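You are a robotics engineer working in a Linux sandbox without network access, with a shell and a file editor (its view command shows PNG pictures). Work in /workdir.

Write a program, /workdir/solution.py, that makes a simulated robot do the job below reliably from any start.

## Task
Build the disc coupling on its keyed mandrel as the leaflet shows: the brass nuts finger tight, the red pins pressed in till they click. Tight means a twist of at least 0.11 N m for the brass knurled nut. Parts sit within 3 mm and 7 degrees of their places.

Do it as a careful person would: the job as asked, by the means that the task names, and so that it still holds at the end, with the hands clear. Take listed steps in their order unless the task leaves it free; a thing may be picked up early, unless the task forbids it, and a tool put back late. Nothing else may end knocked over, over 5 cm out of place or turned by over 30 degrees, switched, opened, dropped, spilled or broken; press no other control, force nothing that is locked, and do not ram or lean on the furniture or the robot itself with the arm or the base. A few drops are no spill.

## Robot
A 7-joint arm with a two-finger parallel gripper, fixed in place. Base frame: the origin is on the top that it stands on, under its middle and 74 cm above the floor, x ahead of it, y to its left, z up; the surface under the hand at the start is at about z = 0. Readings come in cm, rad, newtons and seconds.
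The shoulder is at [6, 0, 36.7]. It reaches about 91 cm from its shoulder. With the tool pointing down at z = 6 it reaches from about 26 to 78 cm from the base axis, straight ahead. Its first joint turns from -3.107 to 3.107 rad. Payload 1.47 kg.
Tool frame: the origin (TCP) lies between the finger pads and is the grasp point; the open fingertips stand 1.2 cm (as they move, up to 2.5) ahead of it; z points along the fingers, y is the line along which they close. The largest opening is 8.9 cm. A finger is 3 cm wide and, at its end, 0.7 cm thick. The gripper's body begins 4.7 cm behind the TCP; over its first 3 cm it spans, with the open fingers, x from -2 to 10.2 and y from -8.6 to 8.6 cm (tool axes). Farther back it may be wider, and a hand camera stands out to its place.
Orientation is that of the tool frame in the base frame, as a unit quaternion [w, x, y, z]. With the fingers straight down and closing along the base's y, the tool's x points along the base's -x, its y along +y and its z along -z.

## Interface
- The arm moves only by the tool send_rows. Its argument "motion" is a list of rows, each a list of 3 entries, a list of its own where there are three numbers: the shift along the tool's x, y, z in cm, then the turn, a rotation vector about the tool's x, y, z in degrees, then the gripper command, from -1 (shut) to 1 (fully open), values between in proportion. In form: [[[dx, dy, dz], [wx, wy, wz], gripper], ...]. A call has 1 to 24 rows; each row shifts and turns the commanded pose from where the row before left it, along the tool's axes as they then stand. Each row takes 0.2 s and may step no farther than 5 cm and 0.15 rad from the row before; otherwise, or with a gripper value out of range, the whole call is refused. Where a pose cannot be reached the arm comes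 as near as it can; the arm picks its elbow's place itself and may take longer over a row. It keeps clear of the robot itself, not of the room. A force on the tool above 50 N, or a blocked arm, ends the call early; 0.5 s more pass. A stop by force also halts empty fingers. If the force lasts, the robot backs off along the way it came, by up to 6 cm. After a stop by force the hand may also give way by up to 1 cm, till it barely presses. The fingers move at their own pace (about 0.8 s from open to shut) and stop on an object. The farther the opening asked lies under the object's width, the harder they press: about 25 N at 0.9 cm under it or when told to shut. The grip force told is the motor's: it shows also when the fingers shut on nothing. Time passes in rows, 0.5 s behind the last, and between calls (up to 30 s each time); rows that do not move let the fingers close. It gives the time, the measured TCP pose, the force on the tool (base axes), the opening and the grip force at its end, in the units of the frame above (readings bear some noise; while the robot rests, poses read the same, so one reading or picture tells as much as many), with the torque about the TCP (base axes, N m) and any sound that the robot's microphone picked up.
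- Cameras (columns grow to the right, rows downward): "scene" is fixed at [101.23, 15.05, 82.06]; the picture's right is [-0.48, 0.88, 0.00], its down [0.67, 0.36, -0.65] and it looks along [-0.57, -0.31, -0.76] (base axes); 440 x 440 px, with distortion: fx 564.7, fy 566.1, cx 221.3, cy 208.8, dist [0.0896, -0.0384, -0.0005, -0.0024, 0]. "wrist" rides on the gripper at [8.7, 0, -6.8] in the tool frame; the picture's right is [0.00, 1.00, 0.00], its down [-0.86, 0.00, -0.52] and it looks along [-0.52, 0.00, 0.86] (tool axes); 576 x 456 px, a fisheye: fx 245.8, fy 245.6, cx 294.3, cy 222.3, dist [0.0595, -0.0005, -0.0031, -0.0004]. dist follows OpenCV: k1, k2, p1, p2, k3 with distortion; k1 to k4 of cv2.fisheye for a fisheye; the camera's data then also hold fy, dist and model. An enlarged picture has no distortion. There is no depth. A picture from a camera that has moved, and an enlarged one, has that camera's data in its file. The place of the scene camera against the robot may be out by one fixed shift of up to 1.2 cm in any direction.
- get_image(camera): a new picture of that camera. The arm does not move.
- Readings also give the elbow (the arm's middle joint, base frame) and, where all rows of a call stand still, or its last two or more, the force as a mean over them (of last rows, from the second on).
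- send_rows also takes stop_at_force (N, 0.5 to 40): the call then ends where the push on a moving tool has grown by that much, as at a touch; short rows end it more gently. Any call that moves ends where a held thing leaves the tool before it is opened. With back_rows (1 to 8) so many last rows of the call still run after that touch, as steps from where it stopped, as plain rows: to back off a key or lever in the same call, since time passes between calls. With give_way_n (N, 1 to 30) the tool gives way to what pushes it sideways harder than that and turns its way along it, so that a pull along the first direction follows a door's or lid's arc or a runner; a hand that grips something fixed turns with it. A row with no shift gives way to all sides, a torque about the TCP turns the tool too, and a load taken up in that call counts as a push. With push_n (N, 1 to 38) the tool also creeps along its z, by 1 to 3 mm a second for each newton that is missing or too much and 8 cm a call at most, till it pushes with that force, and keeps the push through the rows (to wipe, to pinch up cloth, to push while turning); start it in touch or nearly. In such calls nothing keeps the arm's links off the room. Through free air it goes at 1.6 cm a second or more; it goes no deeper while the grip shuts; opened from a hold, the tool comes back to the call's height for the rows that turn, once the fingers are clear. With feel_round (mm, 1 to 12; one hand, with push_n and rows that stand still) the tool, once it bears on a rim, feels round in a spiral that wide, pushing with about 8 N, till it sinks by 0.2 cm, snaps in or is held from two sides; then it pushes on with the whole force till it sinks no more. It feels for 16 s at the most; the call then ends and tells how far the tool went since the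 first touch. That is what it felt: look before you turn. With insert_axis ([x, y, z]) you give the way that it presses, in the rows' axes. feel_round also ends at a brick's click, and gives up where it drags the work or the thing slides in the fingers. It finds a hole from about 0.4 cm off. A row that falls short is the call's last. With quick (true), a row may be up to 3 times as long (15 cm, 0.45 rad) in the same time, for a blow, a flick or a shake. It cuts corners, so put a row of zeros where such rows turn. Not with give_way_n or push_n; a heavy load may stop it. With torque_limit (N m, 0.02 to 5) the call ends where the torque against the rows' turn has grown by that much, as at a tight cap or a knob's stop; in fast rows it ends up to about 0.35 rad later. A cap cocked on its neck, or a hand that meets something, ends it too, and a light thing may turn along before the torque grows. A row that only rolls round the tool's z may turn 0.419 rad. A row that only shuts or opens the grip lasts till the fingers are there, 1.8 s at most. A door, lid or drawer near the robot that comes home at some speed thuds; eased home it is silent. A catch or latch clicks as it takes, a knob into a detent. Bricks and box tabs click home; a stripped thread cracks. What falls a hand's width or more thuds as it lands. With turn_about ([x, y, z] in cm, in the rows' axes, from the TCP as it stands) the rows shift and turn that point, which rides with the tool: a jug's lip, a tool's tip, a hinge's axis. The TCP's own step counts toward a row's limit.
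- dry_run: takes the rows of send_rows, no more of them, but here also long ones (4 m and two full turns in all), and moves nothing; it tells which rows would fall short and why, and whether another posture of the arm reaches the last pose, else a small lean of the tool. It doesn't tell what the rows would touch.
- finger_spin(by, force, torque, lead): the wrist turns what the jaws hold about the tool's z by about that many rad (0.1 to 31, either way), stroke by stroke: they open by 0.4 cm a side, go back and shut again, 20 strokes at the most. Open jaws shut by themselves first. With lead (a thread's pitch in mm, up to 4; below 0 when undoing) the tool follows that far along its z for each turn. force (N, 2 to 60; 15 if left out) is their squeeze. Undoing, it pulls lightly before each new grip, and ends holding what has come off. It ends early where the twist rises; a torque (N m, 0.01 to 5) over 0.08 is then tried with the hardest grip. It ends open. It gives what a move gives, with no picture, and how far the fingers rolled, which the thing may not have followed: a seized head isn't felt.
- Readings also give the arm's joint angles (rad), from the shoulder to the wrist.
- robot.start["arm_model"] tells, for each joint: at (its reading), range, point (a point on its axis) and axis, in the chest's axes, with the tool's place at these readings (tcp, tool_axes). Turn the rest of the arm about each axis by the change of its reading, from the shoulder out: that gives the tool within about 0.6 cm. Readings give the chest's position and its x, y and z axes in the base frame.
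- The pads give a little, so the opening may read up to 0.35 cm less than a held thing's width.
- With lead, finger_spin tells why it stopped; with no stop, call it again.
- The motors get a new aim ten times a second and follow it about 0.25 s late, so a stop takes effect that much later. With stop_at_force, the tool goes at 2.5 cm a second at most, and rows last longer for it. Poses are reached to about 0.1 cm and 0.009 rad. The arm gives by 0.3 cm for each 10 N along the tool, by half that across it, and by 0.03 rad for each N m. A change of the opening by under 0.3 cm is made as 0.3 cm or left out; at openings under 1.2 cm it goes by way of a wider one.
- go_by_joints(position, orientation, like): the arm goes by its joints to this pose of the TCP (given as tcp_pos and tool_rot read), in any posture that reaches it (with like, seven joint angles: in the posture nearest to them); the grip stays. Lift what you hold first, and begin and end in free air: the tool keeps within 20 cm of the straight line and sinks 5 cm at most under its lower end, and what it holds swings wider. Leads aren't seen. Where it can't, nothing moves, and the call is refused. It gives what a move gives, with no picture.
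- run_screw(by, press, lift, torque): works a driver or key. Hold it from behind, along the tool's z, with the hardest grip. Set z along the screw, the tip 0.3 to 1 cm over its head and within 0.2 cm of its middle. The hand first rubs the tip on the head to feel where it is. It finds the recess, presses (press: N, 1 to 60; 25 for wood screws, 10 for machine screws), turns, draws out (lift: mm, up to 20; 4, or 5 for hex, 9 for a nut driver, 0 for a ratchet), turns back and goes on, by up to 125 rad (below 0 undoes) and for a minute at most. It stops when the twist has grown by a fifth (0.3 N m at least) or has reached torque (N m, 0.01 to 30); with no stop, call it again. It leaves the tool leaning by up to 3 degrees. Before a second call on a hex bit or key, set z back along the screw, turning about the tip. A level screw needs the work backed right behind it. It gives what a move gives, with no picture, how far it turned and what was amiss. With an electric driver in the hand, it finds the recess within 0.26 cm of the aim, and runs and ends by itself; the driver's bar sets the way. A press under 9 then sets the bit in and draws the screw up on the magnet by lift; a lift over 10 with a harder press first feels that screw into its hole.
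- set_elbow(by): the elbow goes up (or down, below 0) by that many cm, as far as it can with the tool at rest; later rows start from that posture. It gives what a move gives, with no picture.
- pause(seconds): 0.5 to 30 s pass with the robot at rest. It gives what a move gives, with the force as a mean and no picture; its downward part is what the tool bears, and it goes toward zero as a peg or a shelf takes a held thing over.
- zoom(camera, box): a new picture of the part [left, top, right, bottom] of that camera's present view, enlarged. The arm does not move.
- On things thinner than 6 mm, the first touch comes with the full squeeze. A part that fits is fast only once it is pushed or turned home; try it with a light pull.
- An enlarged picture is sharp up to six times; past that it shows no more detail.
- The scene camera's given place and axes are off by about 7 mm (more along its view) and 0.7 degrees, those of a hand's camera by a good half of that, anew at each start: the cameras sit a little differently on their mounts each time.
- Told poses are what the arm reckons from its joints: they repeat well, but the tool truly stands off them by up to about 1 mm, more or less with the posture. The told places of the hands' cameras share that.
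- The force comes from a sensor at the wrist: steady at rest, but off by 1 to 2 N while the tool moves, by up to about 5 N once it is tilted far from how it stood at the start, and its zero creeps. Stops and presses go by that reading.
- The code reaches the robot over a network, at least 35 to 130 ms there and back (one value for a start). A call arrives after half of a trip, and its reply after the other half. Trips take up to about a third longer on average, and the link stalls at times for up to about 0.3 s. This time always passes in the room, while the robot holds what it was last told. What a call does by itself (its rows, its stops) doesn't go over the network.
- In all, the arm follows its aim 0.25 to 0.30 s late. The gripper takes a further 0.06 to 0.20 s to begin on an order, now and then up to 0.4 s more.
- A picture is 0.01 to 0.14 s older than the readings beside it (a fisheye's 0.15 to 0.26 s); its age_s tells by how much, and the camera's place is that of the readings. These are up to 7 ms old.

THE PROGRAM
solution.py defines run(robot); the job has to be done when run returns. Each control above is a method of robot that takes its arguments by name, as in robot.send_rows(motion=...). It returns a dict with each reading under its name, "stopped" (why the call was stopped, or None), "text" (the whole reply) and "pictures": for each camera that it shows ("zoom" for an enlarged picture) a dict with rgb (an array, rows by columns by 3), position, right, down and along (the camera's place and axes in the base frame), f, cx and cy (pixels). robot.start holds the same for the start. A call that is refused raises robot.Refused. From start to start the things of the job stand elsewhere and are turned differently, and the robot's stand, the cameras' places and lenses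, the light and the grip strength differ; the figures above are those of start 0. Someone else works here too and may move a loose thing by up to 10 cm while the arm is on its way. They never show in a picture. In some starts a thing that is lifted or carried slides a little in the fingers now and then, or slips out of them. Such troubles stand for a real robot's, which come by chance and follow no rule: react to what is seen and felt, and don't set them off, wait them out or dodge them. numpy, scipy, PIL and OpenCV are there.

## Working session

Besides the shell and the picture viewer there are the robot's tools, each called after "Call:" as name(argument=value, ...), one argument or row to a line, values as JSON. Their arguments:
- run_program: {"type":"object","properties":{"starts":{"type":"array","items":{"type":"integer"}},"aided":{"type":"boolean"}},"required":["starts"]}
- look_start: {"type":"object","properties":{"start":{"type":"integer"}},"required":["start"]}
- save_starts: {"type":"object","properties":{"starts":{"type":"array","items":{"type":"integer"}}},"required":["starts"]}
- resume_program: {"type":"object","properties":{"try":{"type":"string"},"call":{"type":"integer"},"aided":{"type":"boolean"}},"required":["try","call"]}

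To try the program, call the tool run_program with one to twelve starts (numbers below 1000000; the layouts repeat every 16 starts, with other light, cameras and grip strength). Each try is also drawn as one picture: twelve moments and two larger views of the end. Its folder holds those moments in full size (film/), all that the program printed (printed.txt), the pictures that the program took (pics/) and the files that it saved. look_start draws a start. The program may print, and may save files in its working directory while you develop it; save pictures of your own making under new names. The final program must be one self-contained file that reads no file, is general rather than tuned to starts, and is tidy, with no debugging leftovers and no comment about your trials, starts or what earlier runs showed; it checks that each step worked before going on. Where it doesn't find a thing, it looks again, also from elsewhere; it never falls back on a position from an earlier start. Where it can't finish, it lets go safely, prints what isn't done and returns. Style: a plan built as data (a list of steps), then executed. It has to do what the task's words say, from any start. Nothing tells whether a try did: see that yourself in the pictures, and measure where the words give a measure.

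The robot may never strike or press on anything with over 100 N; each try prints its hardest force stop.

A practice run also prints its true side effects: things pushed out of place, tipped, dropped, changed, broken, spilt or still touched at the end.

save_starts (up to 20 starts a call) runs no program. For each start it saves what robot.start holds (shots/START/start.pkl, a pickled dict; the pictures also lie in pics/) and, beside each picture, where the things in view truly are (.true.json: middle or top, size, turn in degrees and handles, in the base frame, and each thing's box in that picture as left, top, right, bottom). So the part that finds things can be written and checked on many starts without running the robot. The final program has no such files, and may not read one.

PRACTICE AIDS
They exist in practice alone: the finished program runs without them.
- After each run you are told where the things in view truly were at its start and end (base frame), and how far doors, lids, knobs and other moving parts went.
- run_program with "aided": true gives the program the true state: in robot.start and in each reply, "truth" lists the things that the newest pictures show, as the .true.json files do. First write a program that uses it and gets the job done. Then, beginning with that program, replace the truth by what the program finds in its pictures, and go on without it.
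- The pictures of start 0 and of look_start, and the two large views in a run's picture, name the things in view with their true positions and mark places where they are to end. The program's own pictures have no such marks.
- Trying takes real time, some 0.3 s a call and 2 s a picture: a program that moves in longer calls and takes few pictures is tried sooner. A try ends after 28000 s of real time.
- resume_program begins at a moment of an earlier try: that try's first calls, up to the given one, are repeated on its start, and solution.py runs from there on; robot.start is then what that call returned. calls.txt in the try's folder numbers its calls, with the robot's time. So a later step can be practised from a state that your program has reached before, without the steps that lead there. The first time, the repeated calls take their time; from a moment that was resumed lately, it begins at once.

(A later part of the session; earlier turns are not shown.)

```bash
cd /workdir; cat src/f_plan.py src/g_scout.py
```

```text
# ---------------------------------------------------------------- keeping clear

CRUISE, FOLDED_REACH, ELBOW_ASIDE = 6.5, 24, 1.3
POISE = (-0.36, 0.0, 2.42, 0.0, 0.8)


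class Bench:
    """What is known of the bench: the mandrel, what is built on it and what lies about."""

    def __init__(self, plate):
        self.mandrel, self.built, self.loose = Part("mandrel", plate), [], []
        self.grid = Grid(plate[:3, 3], 66, 0.4)
        self.relief = np.full((self.grid.size, self.grid.size), TALLEST, np.float32)
        self.tint = self.open = None

    @property
    def parts(self):
        return [self.mandrel, *self.built, *self.loose]

    def guides(self, kind):
        """The built parts by which a part of this kind is aimed, its base first."""
        stack = [self.mandrel, *self.built]
        return stack[[part.kind for part in stack].index(JOINTS[kind].base):]

    def seat(self, kind, slot, base=None):
        """Where a part belongs, given where its base is seen.

        The drilled hub shares the play of the key between the mandrel and the ring.
        """
        base = self.guides(kind)[0].pose if base is None else base
        play = wrap(yaw_of(base) - yaw_of(self.mandrel.pose)) * (kind == "drilled hub")
        return seat(kind, slot, base) @ turn(z=-0.15 * play)

    def height_of(self, part):
        """How far a built part stands above its seat."""
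        return part.pose[2, 3] - self.seat(part.kind, part.slot)[2, 3]

    def free_slots(self, kind, shoulder):
        """The slots still to be filled; the nearest comes last, so it can serve as a holder."""
        slots = sorted(range(len(JOINTS[kind].angles)),
                       key=lambda slot: gap(self.seat(kind, slot), frame(shoulder)))
        taken = [part.slot for part in self.built if part.kind == kind]
        return [slot for slot in slots[1:] + slots[:1] if slot not in taken]

    def take_stock(self, wide_shots, close_ups):
        """Finds the loose parts anew, and the relief of whatever else stands there."""
        self.tint = bench_tint(wide_shots, self.mandrel.pose)
        self.loose = [part for part in self.loose if part.slot is not None]
        self.map_relief(wide_shots + close_ups)
        self.loose += find_parts(close_ups, self.mandrel.pose, self.tint, self.is_open)
        self.map_relief(wide_shots + close_ups)

    def map_relief(self, shots):
        known = np.vstack([STAND.skin, *(part.points for part in self.parts)])
        self.relief, self.open = carve(self.grid, shots, self.tint, self.mandrel.pose, known)

    def is_open(self, place):
        on_plate = self.mandrel.shape.covers(apply(inverse(self.mandrel.pose), place), 0)
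        return self.open[self.grid.index(place)] and not on_plate


class Obstacles:
    """How high things stand on a patch of the bench, when grown by various margins."""

    def __init__(self, bench, parts, grid):
        self.grid, self.grown = grid, {}
        self.heights = bench.relief[bench.grid.index(grid.points(0))]
        for part in parts:
            points = part.points
            np.maximum.at(self.heights, grid.index(points), points[:, 2])
        self.heights[[0, -1]] = self.heights[:, [0, -1]] = 0

    def headroom(self, points, margin):
        """The least height of the points over what stands within `margin` of them."""
        if margin not in self.grown:
            x, y = self.grid.stencil(margin + 1e-6)
            self.grown[margin] = cv2.dilate(self.heights, np.uint8(np.hypot(x, y) < margin + 0.03))
        return (points[..., 2] - self.grown[margin][self.grid.index(points)]).min()


class Planner:
    """Chooses grasps and ways that the arm can reach and that touch nothing."""

    SQUEEZES = [(0.7, 1.5, 0.0), (0.4, 1.0, 0.7), (0.2, 0.6, 2.0)]

    def __init__(self, model, bench, parts):
        self.model, self.bench, self.parts, self.patches = model, bench, parts, {}
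        self.wide = Obstacles(bench, parts, bench.grid)

    def near(self, place):
        key = tuple(np.rint(place[:2] / 6))
        if key not in self.patches:
            self.patches[key] = Obstacles(self.bench, self.parts, Grid(6 * np.array(key), 28, 0.1))
        return self.patches[key]

    def tightness(self, pose, openings):
        """A cost for how little room the hand has at a pose; infinite if it would touch."""
        fingers, rest = (apply(pose, np.vstack(cloud))
                         for cloud in zip(*(hand_points(round(w, 1)) for w in openings)))
        obstacles = self.near(pose[:3, 3])
        for finger_margin, margin, cost in self.SQUEEZES:
            if (obstacles.headroom(fingers, finger_margin) > 0.09
                    and obstacles.headroom(rest, margin) > margin):
                return cost
        return np.inf

    def arm_is_clear(self, joints):
        poses, points, _ = self.model.forward(np.atleast_2d(joints))
        flange = poses[:, :3, 3] - 24 * poses[:, :3, 2]
        links = [np.linspace(points[:, 5], end, 4) for end in (flange, points[:, [3, 5]].mean(1))]
        links = np.reshape(links, (-1, 3))
        links = links[np.hypot(*(links - self.model.shoulder)[:, :2].T) > 22]
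        return not len(links) or self.wide.headroom(links, 5.5) > 5.5

    def rank(self, poses, openings, costs):
        """Yields (index, cost, joints) for the usable poses, the best first."""
        costs = np.array([cost + self.tightness(pose, widths) if np.isfinite(cost) else cost
                          for pose, widths, cost in zip(poses, openings, costs)])
        roomy = np.flatnonzero(np.isfinite(costs))
        if len(roomy):
            joints, strain = self.model.solve(np.array(poses)[roomy])
            reach = np.hypot(*self.model.wrist(np.array(poses)[roomy])[:, :2].T)
            total = (costs[roomy] + strain + 0.15 * abs(joints[:, 6])
                     + 0.8 * np.clip(FOLDED_REACH - reach, 0, None))
            for k in np.argsort(total)[:np.isfinite(total).sum()]:
                pose, cloud = poses[roomy[k]], hand_cloud(max(openings[roomy[k]]))
                heights = np.linspace(self.shortfall(pose, cloud) + 1, -0.3, 5)
                postures, arrived = self.model.descend(np.array([raised(pose, z) for z in heights]),
                                                       np.tile(joints[k], (5, 1)))
                if all(arrived & (abs(postures[:, 2]) < ELBOW_ASIDE)) and self.arm_is_clear(postures):
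                    yield roomy[k], total[k], joints[k]

    def shortfall(self, poses, cloud):
        """By how much points that ride with the tool are too low for travel at these poses."""
        poses = np.reshape(poses, (-1, 4, 4))
        points = cloud @ poses[:, :3, :3].transpose(0, 2, 1) + poses[:, None, :3, 3]
        return max(0.0, 2.2 - self.wide.headroom(points, 2.0), CRUISE - points[..., 2].min())

    def way_is_clear(self, first, last, cloud):
        joints = np.linspace(first, last, int(abs(last - first).max() / 0.02) + 2)
        return (self.shortfall(self.model.forward(joints)[0], cloud) < 0.8
                and self.arm_is_clear(joints))

    def postures_above(self, joints):
        """Postures to pass through on the way from or to the given one."""
        pose = self.model.forward(joints[None])[0][0]
        bearing = np.arctan2(pose[1, 3], pose[0, 3] - self.model.shoulder[0])
        found = [self.model.follow(raised(pose, height), joints) for height in (5, 12, 22)]
        return [*(posture for posture in found if posture is not None),
                np.array([bearing, *POISE, joints[6]])]

    def routes(self, first, last, cloud):
        """Yields clear ways between two postures, as lists of postures, the shortest first."""
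        stops = np.array([first, last, *self.postures_above(first), *self.postures_above(last)])
        lengths = abs(stops[:, None, :6] - stops[:, :6]).max(axis=2) + 0.05
        is_clear = lru_cache(lambda begin, end: self.way_is_clear(stops[begin], stops[end], cloud))
        ways = [[0, *via, 1] for count in range(4)
                for via in permutations(range(2, len(stops)), count)]
        for way in sorted(ways, key=lambda way: lengths[way[:-1], way[1:]].sum()):
            if all(map(is_clear, way, way[1:])):
                yield stops[way[1:]]

    def free_spots(self, near):
        """Places on the bare bench with room round them, in easy reach and not far off."""
        grid = self.bench.grid
        points, bare = grid.points(0)[..., :2], (self.wide.heights < 0.1) & self.bench.open
        room = grid.cell * cv2.distanceTransform(bare.astype(np.uint8), cv2.DIST_L2, 5)
        reach, detour, from_plate = (np.linalg.norm(points - place[:2], axis=2) for place in
                                     (self.model.shoulder, near, self.bench.mandrel.middle))
        score = (20 + np.minimum(room, 8) - 0.04 * detour - 0.15 * abs(from_plate - 16)
                 - 0.3 * np.clip(abs(reach - 48) - 10, 0, None))
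        return [grid.place(*cell) for cell in grid.peaks(score * (room > 3.5), 0, 6, 8)]


# ---------------------------------------------------------------- grasps

Grasp = namedtuple("Grasp", "pose width opening cost fit_to_place")
LEANS = [(10, 0.2), (15, 0.5), (20, 0.7), (20, 1.1), (35, 1.1)]


def pinch(point, floor, width, heading, tilt=0.0, offset=0.0, cost=0.0, fit_to_place=True,
          slack=0.9, roll=0.0):
    """A grasp round `point` with the fingers' lowest corner at the height `floor`.

    The point lies `offset` from the middle of the pads, towards the camera.
    """
    to_corner = FINGER_HALF_WIDTH + offset * np.sign(tilt)
    depth = (point[2] - floor - to_corner * abs(np.sin(tilt))) / np.cos(tilt)
    pose = (frame(point) @ hand_down(heading) @ turn(x=roll) @ turn(y=tilt)
            @ shift(-offset, 0, depth - tip_depth(width)))
    return Grasp(pose, width, min(width + slack, MAX_OPENING), cost if depth > 0.12 else np.inf,
                 fit_to_place)


def grasps(part, north):
    """The ways to take hold of a part as it lies; some only serve to move it elsewhere."""
    headings, yaw = north + np.arange(0, 360, 15) * DEG, yaw_of(part.pose)
    leaning = [(side * tilt * DEG, -side * offset, 1 + tilt / 20)
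               for tilt, offset in LEANS for side in (-1, 1)]
    if not part.upright:
        return list(lying_grasps(part))
    if part.kind == "studded hub":
        return [pinch(apply(part.pose, (*polar(1.28, arm), 2.35)), 1.3 - abs(tilt) / 30, 7.04,
                      yaw + arm + side * np.pi / 2, tilt * DEG, cost=abs(tilt) / 8, slack=1.6)
                for arm, side, tilt in product(STUD_SIDE, (-1, 1), (0, -10, 10, -20, 20))]
    if part.kind == "drilled hub":
        return [pinch(apply(part.pose, (0, 0, 2.2)), 1.25, 3.8, heading, tilt, offset, cost)
                for heading in headings for tilt, offset, cost in [(0, 0, 0), *leaning[:6]]]
    if part.kind == "flex ring":
        return [pinch(apply(part.pose, (*polar(BOLT_CIRCLE, bush), 0.9)), 0.47, 1.4,
                      yaw + bush + np.pi + aside, tilt, offset, cost + 0.5 * abs(aside))
                for bush, aside in product(KEY_SIDE, np.arange(-150, 181, 30) * DEG)
                for tilt, offset, cost in [(0, 0, 0), *leaning[:8]]]
    point, nut = part.middle + 0.2 * UP, part.kind == "brass nut"
    holds = [(0, offset, 2 * abs(offset)) for offset in (0, -0.55, 0.55, -1.1, 1.1)] + leaning
    return [pinch(point + 0.2 * nut * UP, point[2] - 0.45, 2 * RADIUS[part.kind], heading, tilt,
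                  offset, cost + 3 * (slack < 0.9), not (nut and offset), slack)
            for heading, (tilt, offset, cost), slack in product(headings, holds, (0.9, 0.5))]


def lying_grasps(part):
    """Grasps of a pin or sleeve on its side: by its sides, or a pin by its shank or its ends.

    To be stood up, it is held with the fingers slanting towards its lower end.
    """
    ahead, pitch = part.heading, np.arcsin(-part.pose[2, 2])
    holds = [(part.middle, 2 * RADIUS[part.kind], 0.0, 0.0)]
    if part.kind == "red pin":
        holds += [(apply(part.pose, (0, 0, 0.9)), 0.6, 0.0, 4.0),
                  (apply(part.pose, (0, 0, PIN_LENGTH / 2)), PIN_LENGTH, np.pi / 2, 4.0)]
    for (point, width, across, extra), side, tilt, offset, (under, slack) in product(
            holds, (1, -1), np.arange(-40, 61, 10) * DEG, (-1.25, -1.1, -0.6, 0, 0.6, 1.1, 1.25),
            [(0.55, 0.9), (0.32, 0.55)]):
        slant = side * tilt - pitch
        to_place = not extra and side > 0 and slant > 34 * DEG and offset == -1.1
        cost = abs(slant - 50 * DEG) * 3 if to_place else 0.5 + abs(tilt) + abs(offset) / 2
        grasp = pinch(point, point[2] - under, width, ahead + across + (side < 0) * np.pi, tilt,
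                      offset, cost + extra + 3 * (slack < 0.9), to_place, slack,
                      -0.6 * side * pitch * bool(across))
        yield grasp if clasps(grasp, part) else grasp._replace(cost=np.inf)


def clasps(grasp, part):
    """Whether nothing wider than the grasp comes between the pads."""
    x, y, z = apply(inverse(grasp.pose), part.points).T
    between = (abs(x) < FINGER_HALF_WIDTH + 0.15) & (z < tip_depth(grasp.width) + 0.15)
    return not (abs(y[between]) > grasp.width / 2 + 0.25).any()


# ---------------------------------------------------------------- where parts go

# A part's slots lie at `angles` on a circle of `radius`, `rise` above the foot of its base.
# It first meets its guide `entry` above the seat and is let go of `release` above the seat.
Joint = namedtuple("Joint", "base radius angles rise entry release")
RING_SEAT = HUB_HEIGHT + BUSH_HEIGHT
JOINTS = {
    "studded hub": Joint("mandrel", 0, [0], PLATE_TOP, MANDREL_TOP - PLATE_TOP, 0),
    "spacer bush": Joint("studded hub", BOLT_CIRCLE, STUD_SIDE, HUB_HEIGHT, 2.1, 0),
    "flex ring": Joint("studded hub", 0, [0], RING_SEAT, 1.1, 0),
    "brass nut": Joint("studded hub", BOLT_CIRCLE, STUD_SIDE, RING_SEAT + RING_THICKNESS, 0.8, 0.55),
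    "drilled hub": Joint("studded hub", 0, [0], RING_SEAT + RING_HEIGHT, 1.3, 0),
    "red pin": Joint("drilled hub", BOLT_CIRCLE, KEY_SIDE, FLANGE - PIN_SHANK, PIN_SHANK, 1.1)}


def seat(kind, slot, base):
    """Where a part belongs, given the pose of the part that it goes on."""
    joint = JOINTS[kind]
    return base @ shift(*polar(joint.radius, joint.angles[slot]), joint.rise)


def like_turns(kind):
    """The turns about its axis that make no difference to a part."""
    if kind in WAIST:
        return [turn(z=angle) for angle in np.arange(0, 360, 15) * DEG]
    return [turn(z=angle) for angle in (KEY_SIDE if kind == "flex ring" else [0])]


def nominal_seat(kind, slot, plate):
    base = JOINTS[kind].base
    return seat(kind, slot, plate if base == "mandrel" else nominal_seat(base, 0, plate))


# ---------------------------------------------------------------- moving and looking

SURVEY_HEIGHT = 32
NEAR_VIEWS = [(-13, 0), (-13, 25), (13, 25), (13, 0), (13, -25), (-13, -25)]
FAR_VIEWS = [(-13, 42), (13, 42), (34, 22), (34, 0), (34, -22), (13, -42), (-13, -42)]


class Missing(Setback):
    """A part is not where it was thought to be."""


class Scout:
    """Takes the hand about the bench and keeps track of what is where."""

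    def __init__(self, robot):
        self.arm, self.bench = Arm(robot), Bench(shift(40))
        self.load = self.held = None

    def planner(self, without=(), extra=()):
        parts = [part for part in self.bench.parts if part not in without]
        return Planner(self.arm.model, self.bench, [*parts, *extra])

    def riders(self):
        """Points of the hand and of what it holds, in the tool frame."""
        load = [apply(self.held, self.load.shape.skin[::9])] if self.load else []
        return np.vstack([hand_cloud(self.arm.opening), *load])

    def rise(self, extra=0.0):
        """Goes straight up till the hand is clear of all things."""
        height = self.planner().shortfall(self.arm.pose, self.riders()) + extra
        if height > 0.3:
            self.arm.glide(raised(self.arm.pose, height), step=1.0)

    def travel(self, pose, joints):
        """Goes to the pose, or as far above it as is needed to stay clear of all things."""
        self.rise()
        planner, cloud = self.planner(), self.riders()
        last = self.arm.model.follow(raised(pose, planner.shortfall(pose, cloud)), joints)
        for skipped in (0, 2, 4, 6) if last is not None else ():
            for route in islice(planner.routes(self.arm.joints, last, cloud), skipped, skipped + 1):
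                with suppress(Refusal):
                    for posture in route:
                        self.arm.swing(posture)
                    return
        raise Refusal("there is no clear way for the arm")

    def go_to_any(self, choices):
        """Travels to the first of some (pose, joints) that the arm can get to."""
        for pose, joints in islice(choices, 5):
            with suppress(Refusal):
                self.travel(pose, joints)
                self.arm.settle()
                return pose
        raise Refusal("the arm cannot get there")

    def visit(self, poses, costs):
        """Goes to the best of several viewpoints."""
        joints, strain = self.arm.model.solve(poses)
        order = np.argsort(strain + costs)[:np.isfinite(strain).sum()]
        self.go_to_any((poses[best], joints[best]) for best in order)

    def overlook(self, place):
        """Brings the camera high over a place, or as near to that as the arm reaches."""
        shoulder = self.arm.model.shoulder[:2]
        away = place[:2] - shoulder
        bearing, poses, costs = np.arctan2(away[1], away[0]), [], []
        for reach, aside in product(np.arange(28, 82, 4), np.arange(-120, 121, 60) * DEG):
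            pose = hand_down(bearing + aside, 25 * DEG)
            pose[:2, 3] = shoulder + polar(reach, bearing) - (pose @ self.arm.camera)[:2, 3]
            poses.append(raised(pose, SURVEY_HEIGHT))
            costs.append(abs(reach - np.hypot(*away)) / 4 + 0.2 * abs(aside))
        self.visit(poses, costs)

    def sides(self, place):
        """Yields each time that the camera has come to another side of a place."""
        away = place - self.arm.model.shoulder
        for heading in np.arctan2(away[1], away[0]) + np.array([0, THIRD, -THIRD]):
            with suppress(Refusal):
                self.visit([shift(*place[:2], 14) @ hand_down(heading)], [0])
                yield

    def plate_candidates(self):
        pictures = self.arm.robot.start["pictures"]
        yield from plate_guesses([Shot(picture, Mount()) for picture in pictures.values()])
        for bearing in np.array([0, -60, -120, 60, 120]) * DEG:
            self.overlook(np.array(polar(55, bearing)))
            yield from plate_guesses([self.arm.picture()])

    def find_mandrel(self):
        for guess in self.plate_candidates():
            self.bench = Bench(guess)
            self.overlook(guess[:3, 3])
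            shot = self.arm.close_up(guess[:3, 3], 10)
            fit = max((locate_plate(guess @ turn(z=yaw), shot, 3) for yaw in (0, np.pi / 2)),
                      key=lambda fit: fit.quality)
            if fit.quality > 0.5:
                self.bench = Bench(levelled(fit.pose))
                return shot
        raise Setback("the mandrel is nowhere to be seen")

    def scan(self, views):
        """Wide and enlarged pictures from over places that are given in the plate's frame."""
        wide_shots, close_ups = [], []
        for place in apply(self.bench.mandrel.pose, [(*view, 0) for view in views]):
            with suppress(Refusal):
                self.overlook(place)
                wide_shots.append(self.arm.picture())
                close_ups.append(self.arm.close_up(place, 20))
        if not wide_shots:
            raise Setback("the bench could not be looked over")
        return wide_shots, close_ups

    def survey(self):
        """Finds the mandrel and the parts, and calibrates the camera on the way."""
        shots = [self.find_mandrel()]
        mandrel, mount = self.bench.mandrel, self.arm.mount
        wide_shots, close_ups = self.scan(NEAR_VIEWS)
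        shots += close_ups
        mandrel.pose = calibrate(mount, mandrel.pose, shots).pose
        self.bench.take_stock(wide_shots, close_ups)
        shots += [self.arm.close_up(mandrel.points[::50]) for _ in self.sides(mandrel.middle)]
        mandrel.pose = turn_to_key(calibrate(mount, mandrel.pose, shots).pose, shots)

    def lacking(self):
        """How many parts of each kind are neither built in nor known to lie about."""
        return (Counter({kind: len(joint.angles) for kind, joint in JOINTS.items()})
                - Counter(part.kind for part in self.bench.parts))

    def look_again(self):
        """Surveys the loose parts anew; farther out too, unless all of them show."""
        wide_shots, close_ups = [], []
        for views in (NEAR_VIEWS, FAR_VIEWS):
            for gathered, more in zip((wide_shots, close_ups), self.scan(views)):
                gathered += more
            self.bench.take_stock(wide_shots, close_ups)
            trace("looked again", dict(self.lacking()))
            if not self.lacking():
                return

    def neighbours(self, part):
        return [other.body for other in self.bench.parts
                if other is not part and gap(other.pose, part.pose) < 12]

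    def pinpoint(self, part):
        """Locates a loose part closely from where the hand is."""
        shot, others = self.arm.close_up(part.points[::20], 1.0), self.neighbours(part)
        if part.upright:
            swivel = 0 if part.kind in WAIST else 6 * DEG
            fit = locate(part.body, [shot], {0: (0.6, 0.1), 1: (0.6, 0.1), 5: (swivel, 2 * DEG)},
                         UPRIGHT, others)
        else:
            fit = locate_lying(part.kind, part.middle, part.heading, [shot],
                               self.bench.mandrel.pose, others)
        trace("pinpoint", part.kind, fit.quality, (fit.pose - part.pose)[:3, 3], shot=shot, body=Body(part.shape, fit.pose))
        if fit.quality < 0.4:
            self.bench.loose.remove(part)
            raise Missing(f"the {part.kind} is not where it was")
        part.pose = fit.pose

    def check_grip(self):
        self.arm.settle()
        if self.arm.opening < 0.3:
            kind, self.load = self.load.kind, None
            raise Missing(f"the {kind} has slipped out of the fingers")

    def check_load(self):
        """Measures how the held part sits in the fingers; its depth, only if that has changed."""
        self.check_grip()
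        arm, part = self.arm, self.load
        body, pivot = Body(part.shape, arm.pose @ self.held), arm.pose @ shift(z=2)
        shot = arm.close_up(apply(body.pose, part.shape.skin[::20]), 0.8)
        fit = locate(body, [shot], {0: (0.9, 0.1), 2: (0.9, 0.1), 4: (24 * DEG, 3 * DEG)},
                     [0.6, 0.05, 0.6, 0.01, 0.2, 0.05], pivot=pivot)
        slide = untwist(inverse(pivot) @ fit.pose @ inverse(body.pose) @ pivot)
        if abs(slide[2]) < 0.17 and abs(slide[4]) < 2.5 * DEG:
            fit = refine(body, [shot], [0.3, 0.05, 0.06, 0.01, 0.01, 0.05], (), pivot, fit.pose, 0.08)
        trace("held", part.kind, fit.quality, slide, untwist(inverse(pivot) @ fit.pose @ inverse(body.pose) @ pivot), arm.opening, shot=shot, body=Body(part.shape, fit.pose))
        if fit.quality < 0.45:
            raise Setback(f"the {part.kind} sits askew in the fingers")
        self.held = inverse(arm.pose) @ fit.pose

    def sight(self, parts):
        """An enlarged picture of parts of the stack, past what the hand holds."""
        shot = self.arm.close_up(np.vstack([part.points[::40] for part in parts]), 0.3)
        if self.load:
            shot.blockers.append(Body(self.load.shape, self.arm.pose @ self.held))
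        return shot

    def fit_stack(self, parts, shots):
        """Where the first of some built parts seems to be, as the arm stands now.

        The key lets the parts swivel a little, which is noted.
        """
        body, mandrel = joined(parts), self.bench.mandrel
        others = [] if mandrel in parts else [mandrel.body]
        fit = locate(body, shots, {0: (0.15, 0.15), 1: (0.15, 0.15), 5: (10 * DEG, 2 * DEG)},
                     [0.15, 0.15, 0.07, 0.003, 0.003, 0.1], others)
        trace("stack", parts[0].kind, fit.quality, untwist(inverse(body.pose) @ fit.pose), shot=shots[-1], body=Body(body.shape, fit.pose))
        if fit.quality < 0.35:
            raise Setback(f"the {parts[0].kind} is not seen in its place")
        swivel = turn(z=yaw_of(fit.pose) - yaw_of(body.pose))
        for part in parts if others else ():
            part.pose = mandrel.pose @ swivel @ inverse(mandrel.pose) @ part.pose
        return fit.pose

    def sighting(self, part):
        """Where a built part seems to be from here, or None; its height is noted."""
        stack = self.bench.guides(part.kind)
        with suppress(Setback):
            shot = self.sight(stack)
            seen = self.fit_stack(stack, [shot]) @ inverse(stack[0].pose) @ part.pose
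            across = 0.03 if part.kind in WAIST else 0.1
            fit = locate(Body(part.shape, seen), [shot], {0: (0, 0.1), 2: (1.4, 0.07)},
                         [across, across, 1, 0.02, 0.02, 0.05], self.neighbours(part))
            trace("sighting", part.kind, fit.quality, untwist(inverse(seen) @ fit.pose), "height", fit.pose[2, 3] - seen[2, 3] + self.bench.height_of(part), shot=shot, body=Body(part.shape, fit.pose))
            if fit.quality > 0.5:
                part.pose = raised(part.pose, fit.pose[2, 3] - seen[2, 3])
                return raised(seen, fit.pose[2, 3] - seen[2, 3])

    def is_seated(self, part, allowance):
        """Whether a built part stands no higher than that over its seat, as seen from any side."""
        self.rise()
        self.arm.settle()
        seen = False
        for _ in chain([None], self.sides(self.bench.mandrel.middle)):
            if self.sighting(part) is not None:
                seen = True
                if self.bench.height_of(part) < allowance:
                    return True
        if not seen:
            self.bench.built.remove(part)
            raise Missing(f"the {part.kind} is not in its place")
        return False
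```

```bash
cd /workdir; cat src/h_builder.py src/i_plan.py; cat dev/harness.py
```

```text
# ---------------------------------------------------------------- handling parts

class Unreachable(Setback):
    """A grasp is beyond the arm; another may do."""


class Handler(Scout):
    """Picks parts up and sets them down."""

    def __init__(self, robot):
        super().__init__(robot)
        self.failed, self.hold = [], None

    def distrust(self, hold):
        """A cost for the likeness of a grasp to those that have failed."""
        return sum(1.5 + 2.5 * (hold.pose[:3, 0] @ pose[:3, 0] > 0.85) for pose in self.failed
                   if gap(hold.pose, pose) < 1.5 and lean_between(hold.pose, pose) < 5 * DEG)

    def options(self, part, planner, to_place=False):
        """Yields (cost, index, grasp, joints) for the usable grasps of a part, the best first."""
        holds = grasps(part, yaw_of(self.bench.mandrel.pose))
        costs = [np.inf if to_place and not hold.fit_to_place else hold.cost + self.distrust(hold)
                 for hold in holds]
        openings = [(hold.width, hold.opening) for hold in holds]
        for index, cost, joints in planner.rank([hold.pose for hold in holds], openings, costs):
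            yield cost, index, holds[index], joints

    def descend(self, target, force=4):
        """Goes down to the pose, pausing short of it; tells whether nothing stopped the hand."""
        return all(self.arm.glide(raised(target, height), step=0.5, stop_at_force=force)
                   for height in (0.5, 0) if self.arm.pose[2, 3] > target[2, 3] + height + 0.1)

    def pick(self, part, index, joints):
        arm, north = self.arm, yaw_of(self.bench.mandrel.pose)
        hold = grasps(part, north)[index]
        self.failed.append(hold.pose)
        self.rise()
        arm.jaws(hold.opening)
        try:
            self.go_to_any([(hold.pose, joints)])
        except Refusal:
            raise Unreachable(f"the hand cannot get over the {part.kind} that way") from None
        self.pinpoint(part)
        hold = grasps(part, north)[index]
        if not arm.can_glide(hold.pose):
            trace("unreachable", hold.pose[:3, 3], arm.joints)
            raise Unreachable(f"the hand cannot get down to the {part.kind} that way")
        if not self.descend(hold.pose) and arm.pose[2, 3] > hold.pose[2, 3] + 0.2:
            raise Missing(f"the hand met something over the {part.kind}")
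        trace("at grasp", untwist(inverse(hold.pose) @ arm.pose), arm.force)
        arm.jaws(0)
        trace("shut", arm.opening, hold.width, arm.force)
        self.bench.loose.remove(part)
        if not -0.4 < arm.opening - hold.width < 0.2:
            arm.jaws(hold.opening)
            raise Missing(f"the fingers did not close on the {part.kind}")
        self.failed.pop()
        self.load, self.hold, self.held = part, hold, inverse(arm.pose) @ part.pose
        self.held[1, 3], part.slot = (inverse(hold.pose) @ part.pose)[1, 3], None
        arm.glide(raised(arm.pose, 1.2), step=0.3)
        trace("lifted", arm.force, arm.opening)
        self.rise()
        self.check_grip()

    def let_go(self):
        self.load = None
        self.arm.jaws(self.hold.width + 0.6)

    def parking(self, planner):
        """Yields (pose, joints) to set the held part down at, such that it is easy to take."""
        part, width = self.load, self.hold.width
        tool = frame(rotation=self.hold.pose[:3, :3])
        middle = apply(tool @ self.held, (0, 0, WAIST.get(part.kind, 0)))
        fingers = [hand_points(round(opening, 1))[0] for opening in (width, width + 0.6)]
        lowest = apply(tool, np.vstack([self.riders(), *fingers]))[:, 2].min()
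        tool = shift(*-middle[:2], 0.1 - lowest) @ tool
        moves = [shift(*spot) @ turn(z=angle) for spot in planner.free_spots(self.arm.pose[:3, 3])
                 for angle in np.arange(0, 360, 30) * DEG]
        costs = np.arange(len(moves)) / 60
        if not part.upright:
            again = pinch((0, 0, 0.7), 0.15, 1.4, part.heading, 55 * DEG, -1.1).pose
            usable = planner.rank([move @ again for move in moves], [(1.4, 2.3)] * len(moves), costs)
            costs = np.full(len(moves), np.inf)
            for index, cost, _ in islice(usable, 30):
                costs[index] = cost
        for index, _, joints in planner.rank([move @ tool for move in moves],
                                             [(width, width + 0.6)] * len(moves), costs):
            yield moves[index] @ tool, joints

    def set_down(self):
        """Stands or lays the held part on a free spot of the bench, or else where it was."""
        part, back = self.load, (self.hold.pose, self.arm.model.solve([self.hold.pose])[0][0])
        pose = self.go_to_any([*islice(self.parking(self.planner()), 4), back])
        self.descend(raised(pose, -0.15), force=3)
        trace("set down", part.kind, (self.arm.pose - pose)[:3, 3], self.arm.force, self.arm.reply["stopped"], self.arm.pose[:3, 3])
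        self.check_grip()
        upright, part.pose = part.upright, self.arm.pose @ self.held
        part.pose = levelled(part.pose) if upright else lying(part.kind, part.middle, part.heading)
        self.let_go()
        self.bench.loose.append(part)
        self.rise()

    def relocate(self, part):
        """Moves a part to where it is easier to take; tells whether it has any grasp."""
        for _, index, _, joints in islice(self.options(part, self.planner([part])), 1):
            trace("relocate", part.kind, part.middle)
            self.pick(part, index, joints)
            self.set_down()
            return True
        return False

    def make_room(self):
        """Moves away the small parts that could hardly be reached once the stack stands."""
        if self.lacking():
            self.look_again()
        plate = self.bench.mandrel.pose
        stack = [Part(kind, nominal_seat(kind, slot, plate))
                 for kind, joint in JOINTS.items() for slot in range(len(joint.angles))]
        for part in sorted(self.bench.loose, key=lambda part: -gap(part.pose, plate)):
            if part.kind in WAIST and gap(part.pose, plate) < 13:
                movable = [other for other in self.bench.loose if other.kind in JOINTS]
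                if next(self.options(part, self.planner(movable, stack)), [np.inf])[0] > 4:
                    self.relocate(part)

    def deliveries(self, kind, slot, held, width, planner):
        """Yields (cost, turn, joints) for the ways to bring a held part to its seat."""
        place, turns = raised(self.bench.seat(kind, slot), JOINTS[kind].release), like_turns(kind)
        for index, cost, joints in planner.rank(
                [place @ like @ inverse(held) for like in turns],
                [(width, width + 0.6)] * len(turns), [0] * len(turns)):
            yield cost, turns[index], joints

    def holds_to_fit(self, part, slot):
        """Yields (cost, part, index, joints) for good grasps that also serve to fit the part."""
        planner, best = self.planner([part]), 6.0
        for cost, index, hold, joints in islice(self.options(part, planner, True), 12):
            if cost > best - 0.3:
                return
            held = inverse(hold.pose) @ part.pose
            cost += next(self.deliveries(part.kind, slot, held, hold.width, planner), [np.inf])[0]
            if cost < best:
                best = cost
                yield cost, part, index, joints

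    def fetch(self, kind):
        """Picks up a part, moving things first if need be; returns the slot that it can go to."""
        for _ in range(8):
            parts = [part for part in self.bench.loose if part.kind == kind]
            parts = [part for part in parts if part.slot is not None] or parts
            if not parts:
                raise Missing(f"no {kind} is to be seen")
            with suppress(Unreachable):
                for slot in self.bench.free_slots(kind, self.arm.model.shoulder):
                    holds = [hold for part in parts for hold in self.holds_to_fit(part, slot)]
                    if holds:
                        trace("fetch", kind, slot, min(hold[0] for hold in holds))
                        self.pick(*min(holds, key=lambda hold: hold[0])[1:])
                        return slot
                in_the_way = [other for other in self.bench.loose
                              if other.kind in JOINTS and 0 < gap(other.pose, parts[0].pose) < 9]
                if not any(self.relocate(part) for part in parts + in_the_way):
                    break
        raise Missing(f"no {kind} can be taken hold of")


# ---------------------------------------------------------------- building

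TWIST_AIMED_AT, LEAST_TWIST, THREAD_PITCH_MM = 0.16, 0.12, 1.0
PRESS_FORCES = (20, 30, 40)
FEELERS = [(0, 0), (0, 0), *(polar(radius, k * np.pi / 3 + radius * 5)
                            for radius in (0.15, 0.3) for k in range(6))]


class Builder(Handler):
    """Fits and fastens the parts."""

    def aim(self, kind, slot):
        """Brings the held part over its seat; returns the pose that it is to take there."""
        guides, entry = self.bench.guides(kind), JOINTS[kind].entry
        place = self.bench.seat(kind, slot)
        ways = self.deliveries(kind, slot, self.held, self.hold.width, self.planner())
        pose = self.go_to_any((place @ like @ inverse(self.held), joints) for _, like, joints in ways)
        like = inverse(place) @ pose @ self.held
        self.check_load()
        shots = [self.sight(guides)]
        goal = self.bench.seat(kind, slot, self.fit_stack(guides, shots)) @ like
        if not self.arm.glide(raised(goal, entry + 1) @ inverse(self.held), 0.5, stop_at_force=4):
            self.check_grip()
            raise Setback(f"the {kind} met something on its way down")
        self.check_load()
        shots.append(self.sight(guides))
        return self.bench.seat(kind, slot, self.fit_stack(guides, shots)) @ like

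    def insert(self, kind, slot):
        """Lowers the held part along its guide, feeling round if it catches on the top."""
        arm, joint = self.arm, JOINTS[kind]
        goal, bottom = self.aim(kind, slot), joint.release - 0.15
        for offset in FEELERS:
            seated = shift(*offset) @ goal @ inverse(self.held)
            for height in (0.6, 0.25):
                arm.glide(raised(seated, joint.entry + height), step=0.3)
            trace("poised", (arm.pose - seated)[:3, 3], arm.force)
            arm.glide(raised(seated, max(joint.entry - 1.1, bottom)), 0.12, stop_at_force=9)
            trace("entered", (arm.pose - seated)[:3, 3], arm.force, arm.reply["stopped"])
            if not arm.reply["stopped"] and joint.entry - 1.1 > bottom:
                arm.glide(raised(seated, bottom), 0.25, stop_at_force=9)
                trace("lowered", (arm.pose - seated)[:3, 3], arm.force, arm.reply["stopped"])
            if kind not in WAIST:
                self.check_load()
            height = (arm.pose @ self.held - goal)[2, 3]
            if height < joint.release + 0.25:
                return
            arm.glide(raised(arm.pose, joint.entry + 1 - height), step=0.4)
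            self.check_load()
        raise Setback(f"the {kind} does not go on")

    def spin(self, angle):
        """Turns the nut between the fingers; returns the twist at which it stopped, or zero."""
        text = self.arm.command("finger_spin", by=angle, force=15, torque=TWIST_AIMED_AT,
                                lead=THREAD_PITCH_MM)["text"]
        self.arm.aimed, self.arm.grip = self.arm.pose, 2 * self.arm.opening / MAX_OPENING - 1
        trace("spin", self.arm.pose[:3, 3], self.arm.force, self.arm.reply["time_s"], text[text.find("fingers rolled"):][:300])
        slipped = re.search(r"strokes slip, at about (\d+\.\d+)", text)
        return float(slipped[1]) if slipped else TWIST_AIMED_AT * ("rose to the torque" in text)

    def put_on(self, kind):
        """Takes a part to a slot and leaves it there; a nut is started on its thread."""
        slot = self.fetch(kind)
        part = self.load
        with suppress(Missing):
            self.insert(kind, slot)
            if kind == "brass nut" and self.arm.pose[2, 2] < -0.998:
                self.spin(2 * np.pi)
        self.let_go()
        part.slot, part.pose = slot, raised(self.bench.seat(kind, slot), JOINTS[kind].release)
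        self.bench.built.append(part)
        if not self.is_seated(part, JOINTS[kind].release + 0.35):
            self.bench.loose.append(self.bench.built.pop())
            raise Setback(f"the {kind} has not gone all the way on")
        if kind not in ("brass nut", "red pin"):
            part.pose = self.bench.seat(kind, slot)
        return part

    def place(self, kind, number):
        """Sees to it that so many parts of a kind are on the stack; returns the last one.

        A part that can only get to another slot than the one that is due is stood there and
        taken anew.
        """
        if sum(part.kind == kind for part in self.bench.built) < number:
            due = self.bench.free_slots(kind, self.arm.model.shoulder)[0]
            if self.put_on(kind).slot != due:
                self.bench.loose.append(self.bench.built.pop())
                self.put_on(kind)
        return self.bench.built[-1]

    def hover(self, part, height, openings):
        """Brings the upright hand over a built part.

        Returns the tool pose that has the fingertips `height` above the part's foot.
        """
        self.rise()
        self.arm.jaws(openings[0])
        place = self.bench.seat(part.kind, part.slot)
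        holds = [shift(z=height + tip_depth(openings[-1])) @ hand_down(heading)
                 for heading in np.arange(0, 360, 30) * DEG]
        ways = self.planner([part]).rank([place @ hold for hold in holds], [openings] * len(holds),
                                         [0] * len(holds))
        hold = inverse(place) @ self.go_to_any((place @ holds[k], joints) for k, _, joints in ways)
        seen = self.sighting(part)
        if seen is None:
            self.is_seated(part, np.inf)
            raise Setback(f"the {part.kind} is hard to make out")
        return seen @ hold

    def tighten(self, number):
        """Runs a nut down its stud till the twist shows that it is tight."""
        arm, nut = self.arm, self.place("brass nut", number)
        pose = self.hover(nut, 0.55, (2.6, 2 * RADIUS[nut.kind]))
        lowest = pose[2, 3] - self.bench.height_of(nut) + 0.05
        if not self.descend(pose):
            raise Setback("the fingers met something over the nut")
        for _ in range(5):
            twist_reached = self.spin(31)
            if twist_reached:
                break
            arm.glide(raised(arm.pose, max(lowest - arm.pose[2, 3], -0.4)), 0.2, stop_at_force=5)
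        self.arm.jaws(2.6)
        if not self.is_seated(nut, 0.3) or twist_reached < LEAST_TWIST:
            raise Setback("the nut is not tight")
        nut.pose = self.bench.seat(nut.kind, nut.slot)

    def press(self, number):
        """Presses a pin in with the shut fingers, harder each time, till it clicks."""
        arm, pin = self.arm, self.place("red pin", number)
        top, proud = self.hover(pin, PIN_LENGTH, (0,)), self.bench.height_of(pin)
        if not self.descend(raised(top, 0.4)):
            raise Setback("the fingers met something over the pin")
        for force in PRESS_FORCES:
            arm.glide(raised(top, -proud - 1.5), 0.12, stop_at_force=force)
            clicked = bool(arm.reply.get("heard"))
            trace("press", force, (arm.pose - top)[:3, 3], proud, arm.force, arm.reply.get("heard"), arm.reply["stopped"])
            arm.glide(raised(top, 0.3), 0.4)
            if clicked:
                break
        if not self.is_seated(pin, 0.35 if clicked else 0.2):
            raise Setback("the pin has not clicked home")
        pin.pose = self.bench.seat(pin.kind, pin.slot)

    def recover(self, setback):
        """Frees the hand and, if a part has gone astray, finds out anew what lies where."""
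        try:
            if self.load:
                self.check_grip()
                self.set_down()
        except Missing as loss:
            setback = loss
        if isinstance(setback, Missing):
            self.look_again()


# ---------------------------------------------------------------- the plan

Step = namedtuple("Step", "name action arguments")
TRIES = 5
PLAN = [
    Step("survey the bench", Builder.survey, ()),
    Step("make room round the mandrel", Builder.make_room, ()),
    Step("fit the studded hub", Builder.place, ("studded hub", 1)),
    *(Step(f"fit spacer bush {n}", Builder.place, ("spacer bush", n)) for n in (1, 2, 3)),
    Step("fit the flex ring", Builder.place, ("flex ring", 1)),
    *(step for n in (1, 2, 3) for step in (
        Step(f"start brass nut {n}", Builder.place, ("brass nut", n)),
        Step(f"tighten brass nut {n}", Builder.tighten, (n,)))),
    Step("fit the drilled hub", Builder.place, ("drilled hub", 1)),
    *(step for n in (1, 2, 3) for step in (
        Step(f"insert red pin {n}", Builder.place, ("red pin", n)),
        Step(f"press red pin {n}", Builder.press, (n,))))]


def attempt(builder, step):
    """Carries a step out, recovering from setbacks; tells whether it worked."""
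    setback = None
    for _ in range(TRIES):
        try:
            if setback:
                builder.recover(setback)
            step.action(builder, *step.arguments)
            return True
        except Setback as new:
            print(f"{step.name}: {new}")
            trace("SETBACK", new)
            setback = new
    return False


def run(robot):
    builder = Builder(robot)
    for index, step in enumerate(PLAN):
        trace("STEP", step.name, builder=builder)
        if not attempt(builder, step):
            print("Not done:", ", ".join(step.name for step in PLAN[index:]))
            break
    with suppress(Setback):
        if builder.load:
            builder.set_down()
        builder.rise(extra=6)


# ---- development harness (not part of the final program)
import pickle as _pickle, time as _time, traceback as _traceback, os as _os
_STATE = {"robot": None, "n": 0}


def trace(*items, shot=None, body=None, builder=None):
    calls = len(_STATE["robot"].log) - 1
    def show(v):
        if isinstance(v, np.ndarray):
            return "[" + " ".join(f"{x:.3f}" if len(v) == 6 and k > 2 else f"{x:.2f}" for k, x in enumerate(v)) + "]"
        return f"{v:.2f}" if isinstance(v, float) else str(v).replace("\n", " | ")
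    _STATE["lines"].append(f"{calls} " + " ".join(map(show, items)))
    open("trace.txt", "a").write(_STATE["lines"][-1] + "\n")
    if shot is not None:
        im = (shot.rgb * 255).astype(np.uint8).copy()
        for p in shot.project(apply(body.pose, shot.visible_edges(body)[:, :3])):
            cv2.circle(im, (int(p[0] * 16), int(p[1] * 16)), 16, (255, 0, 255), -1, cv2.LINE_AA, 4)
        cv2.imwrite(f"fit_{calls:04d}_{items[0]}.jpg", im[..., ::-1])
    if builder is not None:
        b = builder.bench
        _pickle.dump(dict(mount=builder.arm.mount.error, plate=b.mandrel.pose, corner=b.grid.corner, tint=b.tint, relief=b.relief.astype(np.float16), open=b.open,
                          built=[(p.kind, p.pose, p.slot) for p in b.built], loose=[(p.kind, p.pose, p.slot) for p in b.loose], grip=builder.arm.grip, step=items[1]),
                     open(f"state_{calls:04d}.pkl", "wb"))


class _Logged:
    def __init__(self, robot):
        self._robot, self.start, self.Refused, self.log = robot, robot.start, robot.Refused, []
        self.log.append(("start", {}, robot.start))

    def __getattr__(self, name):
        def call(**arguments):
            try:
                reply = getattr(self._robot, name)(**arguments)
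            except self._robot.Refused as refusal:
                self.log.append((name, arguments, {"refused": str(refusal)}))
                trace("REFUSED", name, refusal)
                raise
            self.log.append((name, arguments, reply))
            if reply.get("heard"):
                trace("HEARD", reply["heard"])
            if reply.get("stopped") and "as much as was asked" not in reply["stopped"]:
                trace("STOPPED", name, reply["stopped"], reply["tcp_pos"], reply["opening"])
            return reply
        return call


def _harness(main):
    def run(robot):
        logged = _Logged(robot)
        _STATE.update(robot=logged, lines=[])
        began = _time.process_time()
        try:
            main(logged)
        except Exception:
            print(_traceback.format_exc()[-1500:])
        print("cpu", round(_time.process_time() - began, 1), "calls", len(logged.log))
        _pickle.dump(logged.log, open("log.pkl", "wb"))
    return run


def _resumed(robot, folder, call):
    """A builder in the state saved at `call` of an earlier try, with the arm where it is now."""
    now = robot.start
    robot.start = _pickle.load(open(f"/workdir/runs/{folder}/log.pkl", "rb"))[0][2]
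    state = _pickle.load(open(f"/workdir/runs/{folder}/state_{call:04d}.pkl", "rb"))
    builder = Builder(robot)
    builder.arm.note(robot.pause(seconds=0.5))
    builder.arm.aimed, builder.arm.grip, builder.arm.mount.error = builder.arm.pose, state["grip"], state["mount"]
    b = builder.bench = Bench(state["plate"])
    b.grid.corner, b.tint, b.relief, b.open = state["corner"], state["tint"], state["relief"].astype(np.float32), state["open"]
    b.built, b.loose = [Part(*p) for p in state["built"]], [Part(*p) for p in state["loose"]]
    return builder, [s.name for s in PLAN].index(state["step"])


_run, run = run, _harness(run)
```

```bash
cd /workdir; cat dev/k25.py dev/k21.py dev/mock.py dev/lg.py dev/fm.py; ls runs | tail -12
```

```text
from k21 import *
def fallen(s):
    folder=f'016_start{s}'
    calls=sorted(int(f[-8:-4]) for f in glob.glob(f'/workdir/runs/{folder}/state_*.pkl'))
    B,log=state(folder,calls[-1])
    _,shots,_,_=load('/workdir/runs/'+folder,B.arm.mount)
    scan=[z for z in shots if calls[1]<z.index<=calls[2]]; near=[z for z in shots if z.index>calls[2]]
    T={}
    for z in scan+near:
        t=z.truth or []
        for th in (t.get('things',[]) if isinstance(t,dict) else t):
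            if any(k in th['name'] for k in ('spacer','knurled','drive pin','hub','flex')): T[th['name'],tuple(np.round(th['centre']))]=th
    return B,scan,near,list(T.values())
if __name__=='__main__':
  ims=[]
  for s in (1,2,3,5):
    B,scan,near,T=fallen(s)
    print(s,[(t['name'].split()[-1],t['tilt'],t['centre'][2]) for t in T if t['tilt']>3 or t['foot_top_z'][0]>.3])
    ims+=[near[-1].rgb, [z for z in scan if z.kind=='zoom'][0 if s>1 else 4].rgb]
  save('a.png',ims,4,.7)
from load import *
import types
core.trace=lambda *a,**k:None
def state(folder,call):
    log=pickle.load(open(f'/workdir/runs/{folder}/log.pkl','rb'))
    st=pickle.load(open(f'/workdir/runs/{folder}/state_{call:04d}.pkl','rb'))
    r=types.SimpleNamespace(start=log[0][2])
    B=Builder(r); B.arm.mount.error=st['mount']
    b=B.bench=Bench(st['plate']); b.grid.corner,b.tint,b.relief,b.open=st['corner'],st['tint'],st['relief'].astype(np.float32),st['open']
    b.built,b.loose=[Part(*p) for p in st['built']],[Part(*p) for p in st['loose']]
    return B,log
if __name__=='__main__':
    B,log=state('014_start14',45)
    part=min(B.bench.loose,key=lambda p:np.linalg.norm(p.middle-[45.23,-23.47,.86]))
    B.bench.loose=[p for p in B.bench.loose if p is part or p.kind!='red pin']
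    for c,i,h,j in islice(B.options(part,B.planner([part])),4): print(round(c,2),h.width,h.opening,h.pose[:3,:].round(2).tolist())
    c,i,h,j=next(B.options(part,B.planner([part])))
    B.arm.note(log[106][2]); B.load,B.hold,B.held=part,h,inverse(h.pose)@part.pose; B.bench.loose.remove(part)
    P=B.planner()
    print(P.free_spots(B.arm.pose[:3,3]))
    tool = frame(rotation=h.pose[:3, :3])
    middle = apply(tool @ B.held, (0, 0, WAIST.get(part.kind, 0)))
    tool = shift(*-middle[:2], 0.1 - apply(tool, B.riders())[:, 2].min()) @ tool
    print(tool, B.arm.opening)
    for w in (3.2,3.8):
        print(w,apply(tool,hand_points(w)[0])[:,2].min(), apply(tool@B.held,part.shape.skin)[:,2].min())
    print(len(list(B.parking(P))))
from load import *
import time,sys,types,traceback
from k8 import bench_of
class Refused(Exception): pass
class Fake:
    Refused=Refused
    def __init__(s,start):
        s.start=start; s.K=Kinematics(start); s.j=np.array(start['joint angles']); s.pose=pose_of(start); s.op=8.87; s.n=0; s.spun=0; s.b=None
    def reply(s,**k):
        x,y,z,w=Rotation.from_matrix(s.pose[:3,:3]).as_quat(); s.n+=1
        return {'tool_rot':[w,x,y,z],'tcp_pos':s.pose[:3,3].copy(),'joint angles':s.j,'opening':s.op,'wrist_force':[0,0,0],'stopped':None,'text':'','time_s':0,**k}
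    def send_rows(s,motion,stop_at_force=None):
        assert 1<=len(motion)<=24
        for d,w,g in motion:
            assert np.linalg.norm(d)<=5 and np.linalg.norm(w)*DEG<=.15 and -1<=g<=1
            p=s.pose@twist(np.array([*d,*(np.array(w)*DEG)]))
            if stop_at_force and stop_at_force>=20: return s.reply(heard='snap',stopped='force')
            j=s.K.follow(p,s.j)
            if j is None:
                s.K.high+=.06; j=s.K.follow(p,s.j); s.K.high-=.06
            if j is None: s.notes.append(f'SHORT {p[:3,3].round(1)} {p[:3,2].round(2)} {s.j.round(2)} {s.K.descend(p[None],s.j[None])[0].round(2)}'); return s.reply(stopped='fell short')
            s.pose,s.j=p,j
            want=(g+1)/2*8.9
            if want<s.op and not s.b.load:
                f=sys._getframe(); w=0
                while f:
                    if f.f_code.co_name=='pick' and want==0: w=f.f_locals['hold'].width
                    f=f.f_back
                s.op=max(want,w)
            elif want>s.op or not s.b.load: s.op=want
        return s.reply()
    def dry_run(s,motion):
        p,j=s.pose,s.j
        for d,w,g in motion:
            for k in range(5):
                p=p@twist(np.array([*d,*(np.array(w)*DEG)])/5); j=s.K.follow(p,j)
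                if j is None: s.notes.append('DRY'); return {'would fall short':[1]}
        return {}
    def pause(s,seconds): return s.reply()
    def go_by_joints(s,position,orientation,like):
        s.j=np.array(like); s.pose=s.K.forward(s.j[None])[0][0]; return s.reply()
    def finger_spin(s,by,**k):
        s.op=2.45; s.spun+=by>10
        return s.reply(text='rose to the torque' if by>10 and s.spun%3==0 else '')
def one(seed):
    bench,K=bench_of(seed); log=pickle.load(open(survey_dir(seed)+'/log.pkl','rb'))
    r=Fake(log[0][2]); r.notes=notes=[]
    def trace(*a,**k):
        if a[0] in('relocate','SETBACK'): notes.append(f'{a[0]} {a[1]}')
        if a[0]=='fetch': notes.append(f'{a[1][:3]}{a[2]}:{a[3]:.1f}')
    core.trace=trace
    core.Arm.close_up=lambda *a,**k: types.SimpleNamespace(blockers=[])
    core.locate=core.refine=lambda body,*a,**k: Fit(body.pose,.9)
    core.locate_lying=lambda kind,place,heading,*a: Fit([p for p in r.b.bench.loose if np.allclose(p.middle,place)][0].pose,.9)
    def survey(b): b.bench=bench; r.b=b
    core.PLAN[0]=Step('s',survey,())
    core.Scout.look_again=lambda b: notes.append('LOOK')
    old=core.Scout.__dict__.get('_is',core.Scout.is_seated); core.Scout._is=old
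    def is_seated(b,part,allow):
        if allow<.36 and JOINTS[part.kind].release: part.pose=b.bench.seat(part.kind,part.slot)
        return old(b,part,allow)
    core.Scout.is_seated=is_seated
    t=time.time()
    try: core.run(r)
    except Exception: notes.append(traceback.format_exc())
    return f'{seed} {time.time()-t:.0f}s calls {r.n} '+' '.join(notes)
if __name__=='__main__':
  from multiprocessing import Pool
  cv2.setNumThreads(1)
  for l in Pool(2,maxtasksperchild=1).imap(one,list(map(int,sys.argv[1:])) or range(16)): print(l,flush=True)
import pickle,sys,re,glob
d=glob.glob(f'/workdir/runs/{sys.argv[1]}*')[0]
log=pickle.load(open(d+'/log.pkl','rb'))
SKIP=('tool_rot','joint angles','elbow','chest','joints allow','wrist_force','time_s','tcp_pos','wrist_torque','opening','grasp_force','mean force')
def idx(a):
    if '-' in a: x,y=map(int,a.split('-')); return range(x,y+1)
    if a.isdigit(): return [int(a)]
    return [i for i,l in enumerate(log) if l[0]==a]
for a in sys.argv[2:]:
  for i in idx(a):
    n,args,r=log[i]
    ar={k:(len(v) if k=='motion' else v) for k,v in args.items() if k not in('position','orientation','like','camera','box')}
    extra=[l for l in r.get('text','').split('\n') if not l.startswith(SKIP) and n not in('zoom','get_image')]
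    print(i,n,ar,r.get('time_s'),r.get('tcp_pos'),r.get('mean force',r.get('wrist_force')),r.get('wrist_torque'),r.get('opening'),' | '.join(extra)[:330],r.get('refused',''))
import sys,glob,cv2,numpy as np
ims=[]
for a in sys.argv[2:]:
    if a[0]=='r': d=glob.glob(f'/workdir/runs/{a[1:]}')[0]; continue
    for f in sorted(glob.glob(f'{d}/fit_{int(a.split(":")[0]):04d}_{(a.split(":")+[""])[1]}*.jpg')):
        im=cv2.resize(cv2.imread(f),(400,400),interpolation=cv2.INTER_AREA); cv2.putText(im,f.split('/')[-1][4:-4],(4,16),0,.55,(0,255,255),1); ims.append(im)
n=4
while len(ims)%n: ims.append(np.zeros_like(ims[0]))
cv2.imwrite('/workdir/pics/'+sys.argv[1],np.vstack([np.hstack(ims[k:k+n]) for k in range(0,len(ims),n)]))
013_start9
014_start0
014_start11
014_start14
015_start0
015_start11
015_start14
015_start6
016_start1
016_start2
016_start3
016_start5
```

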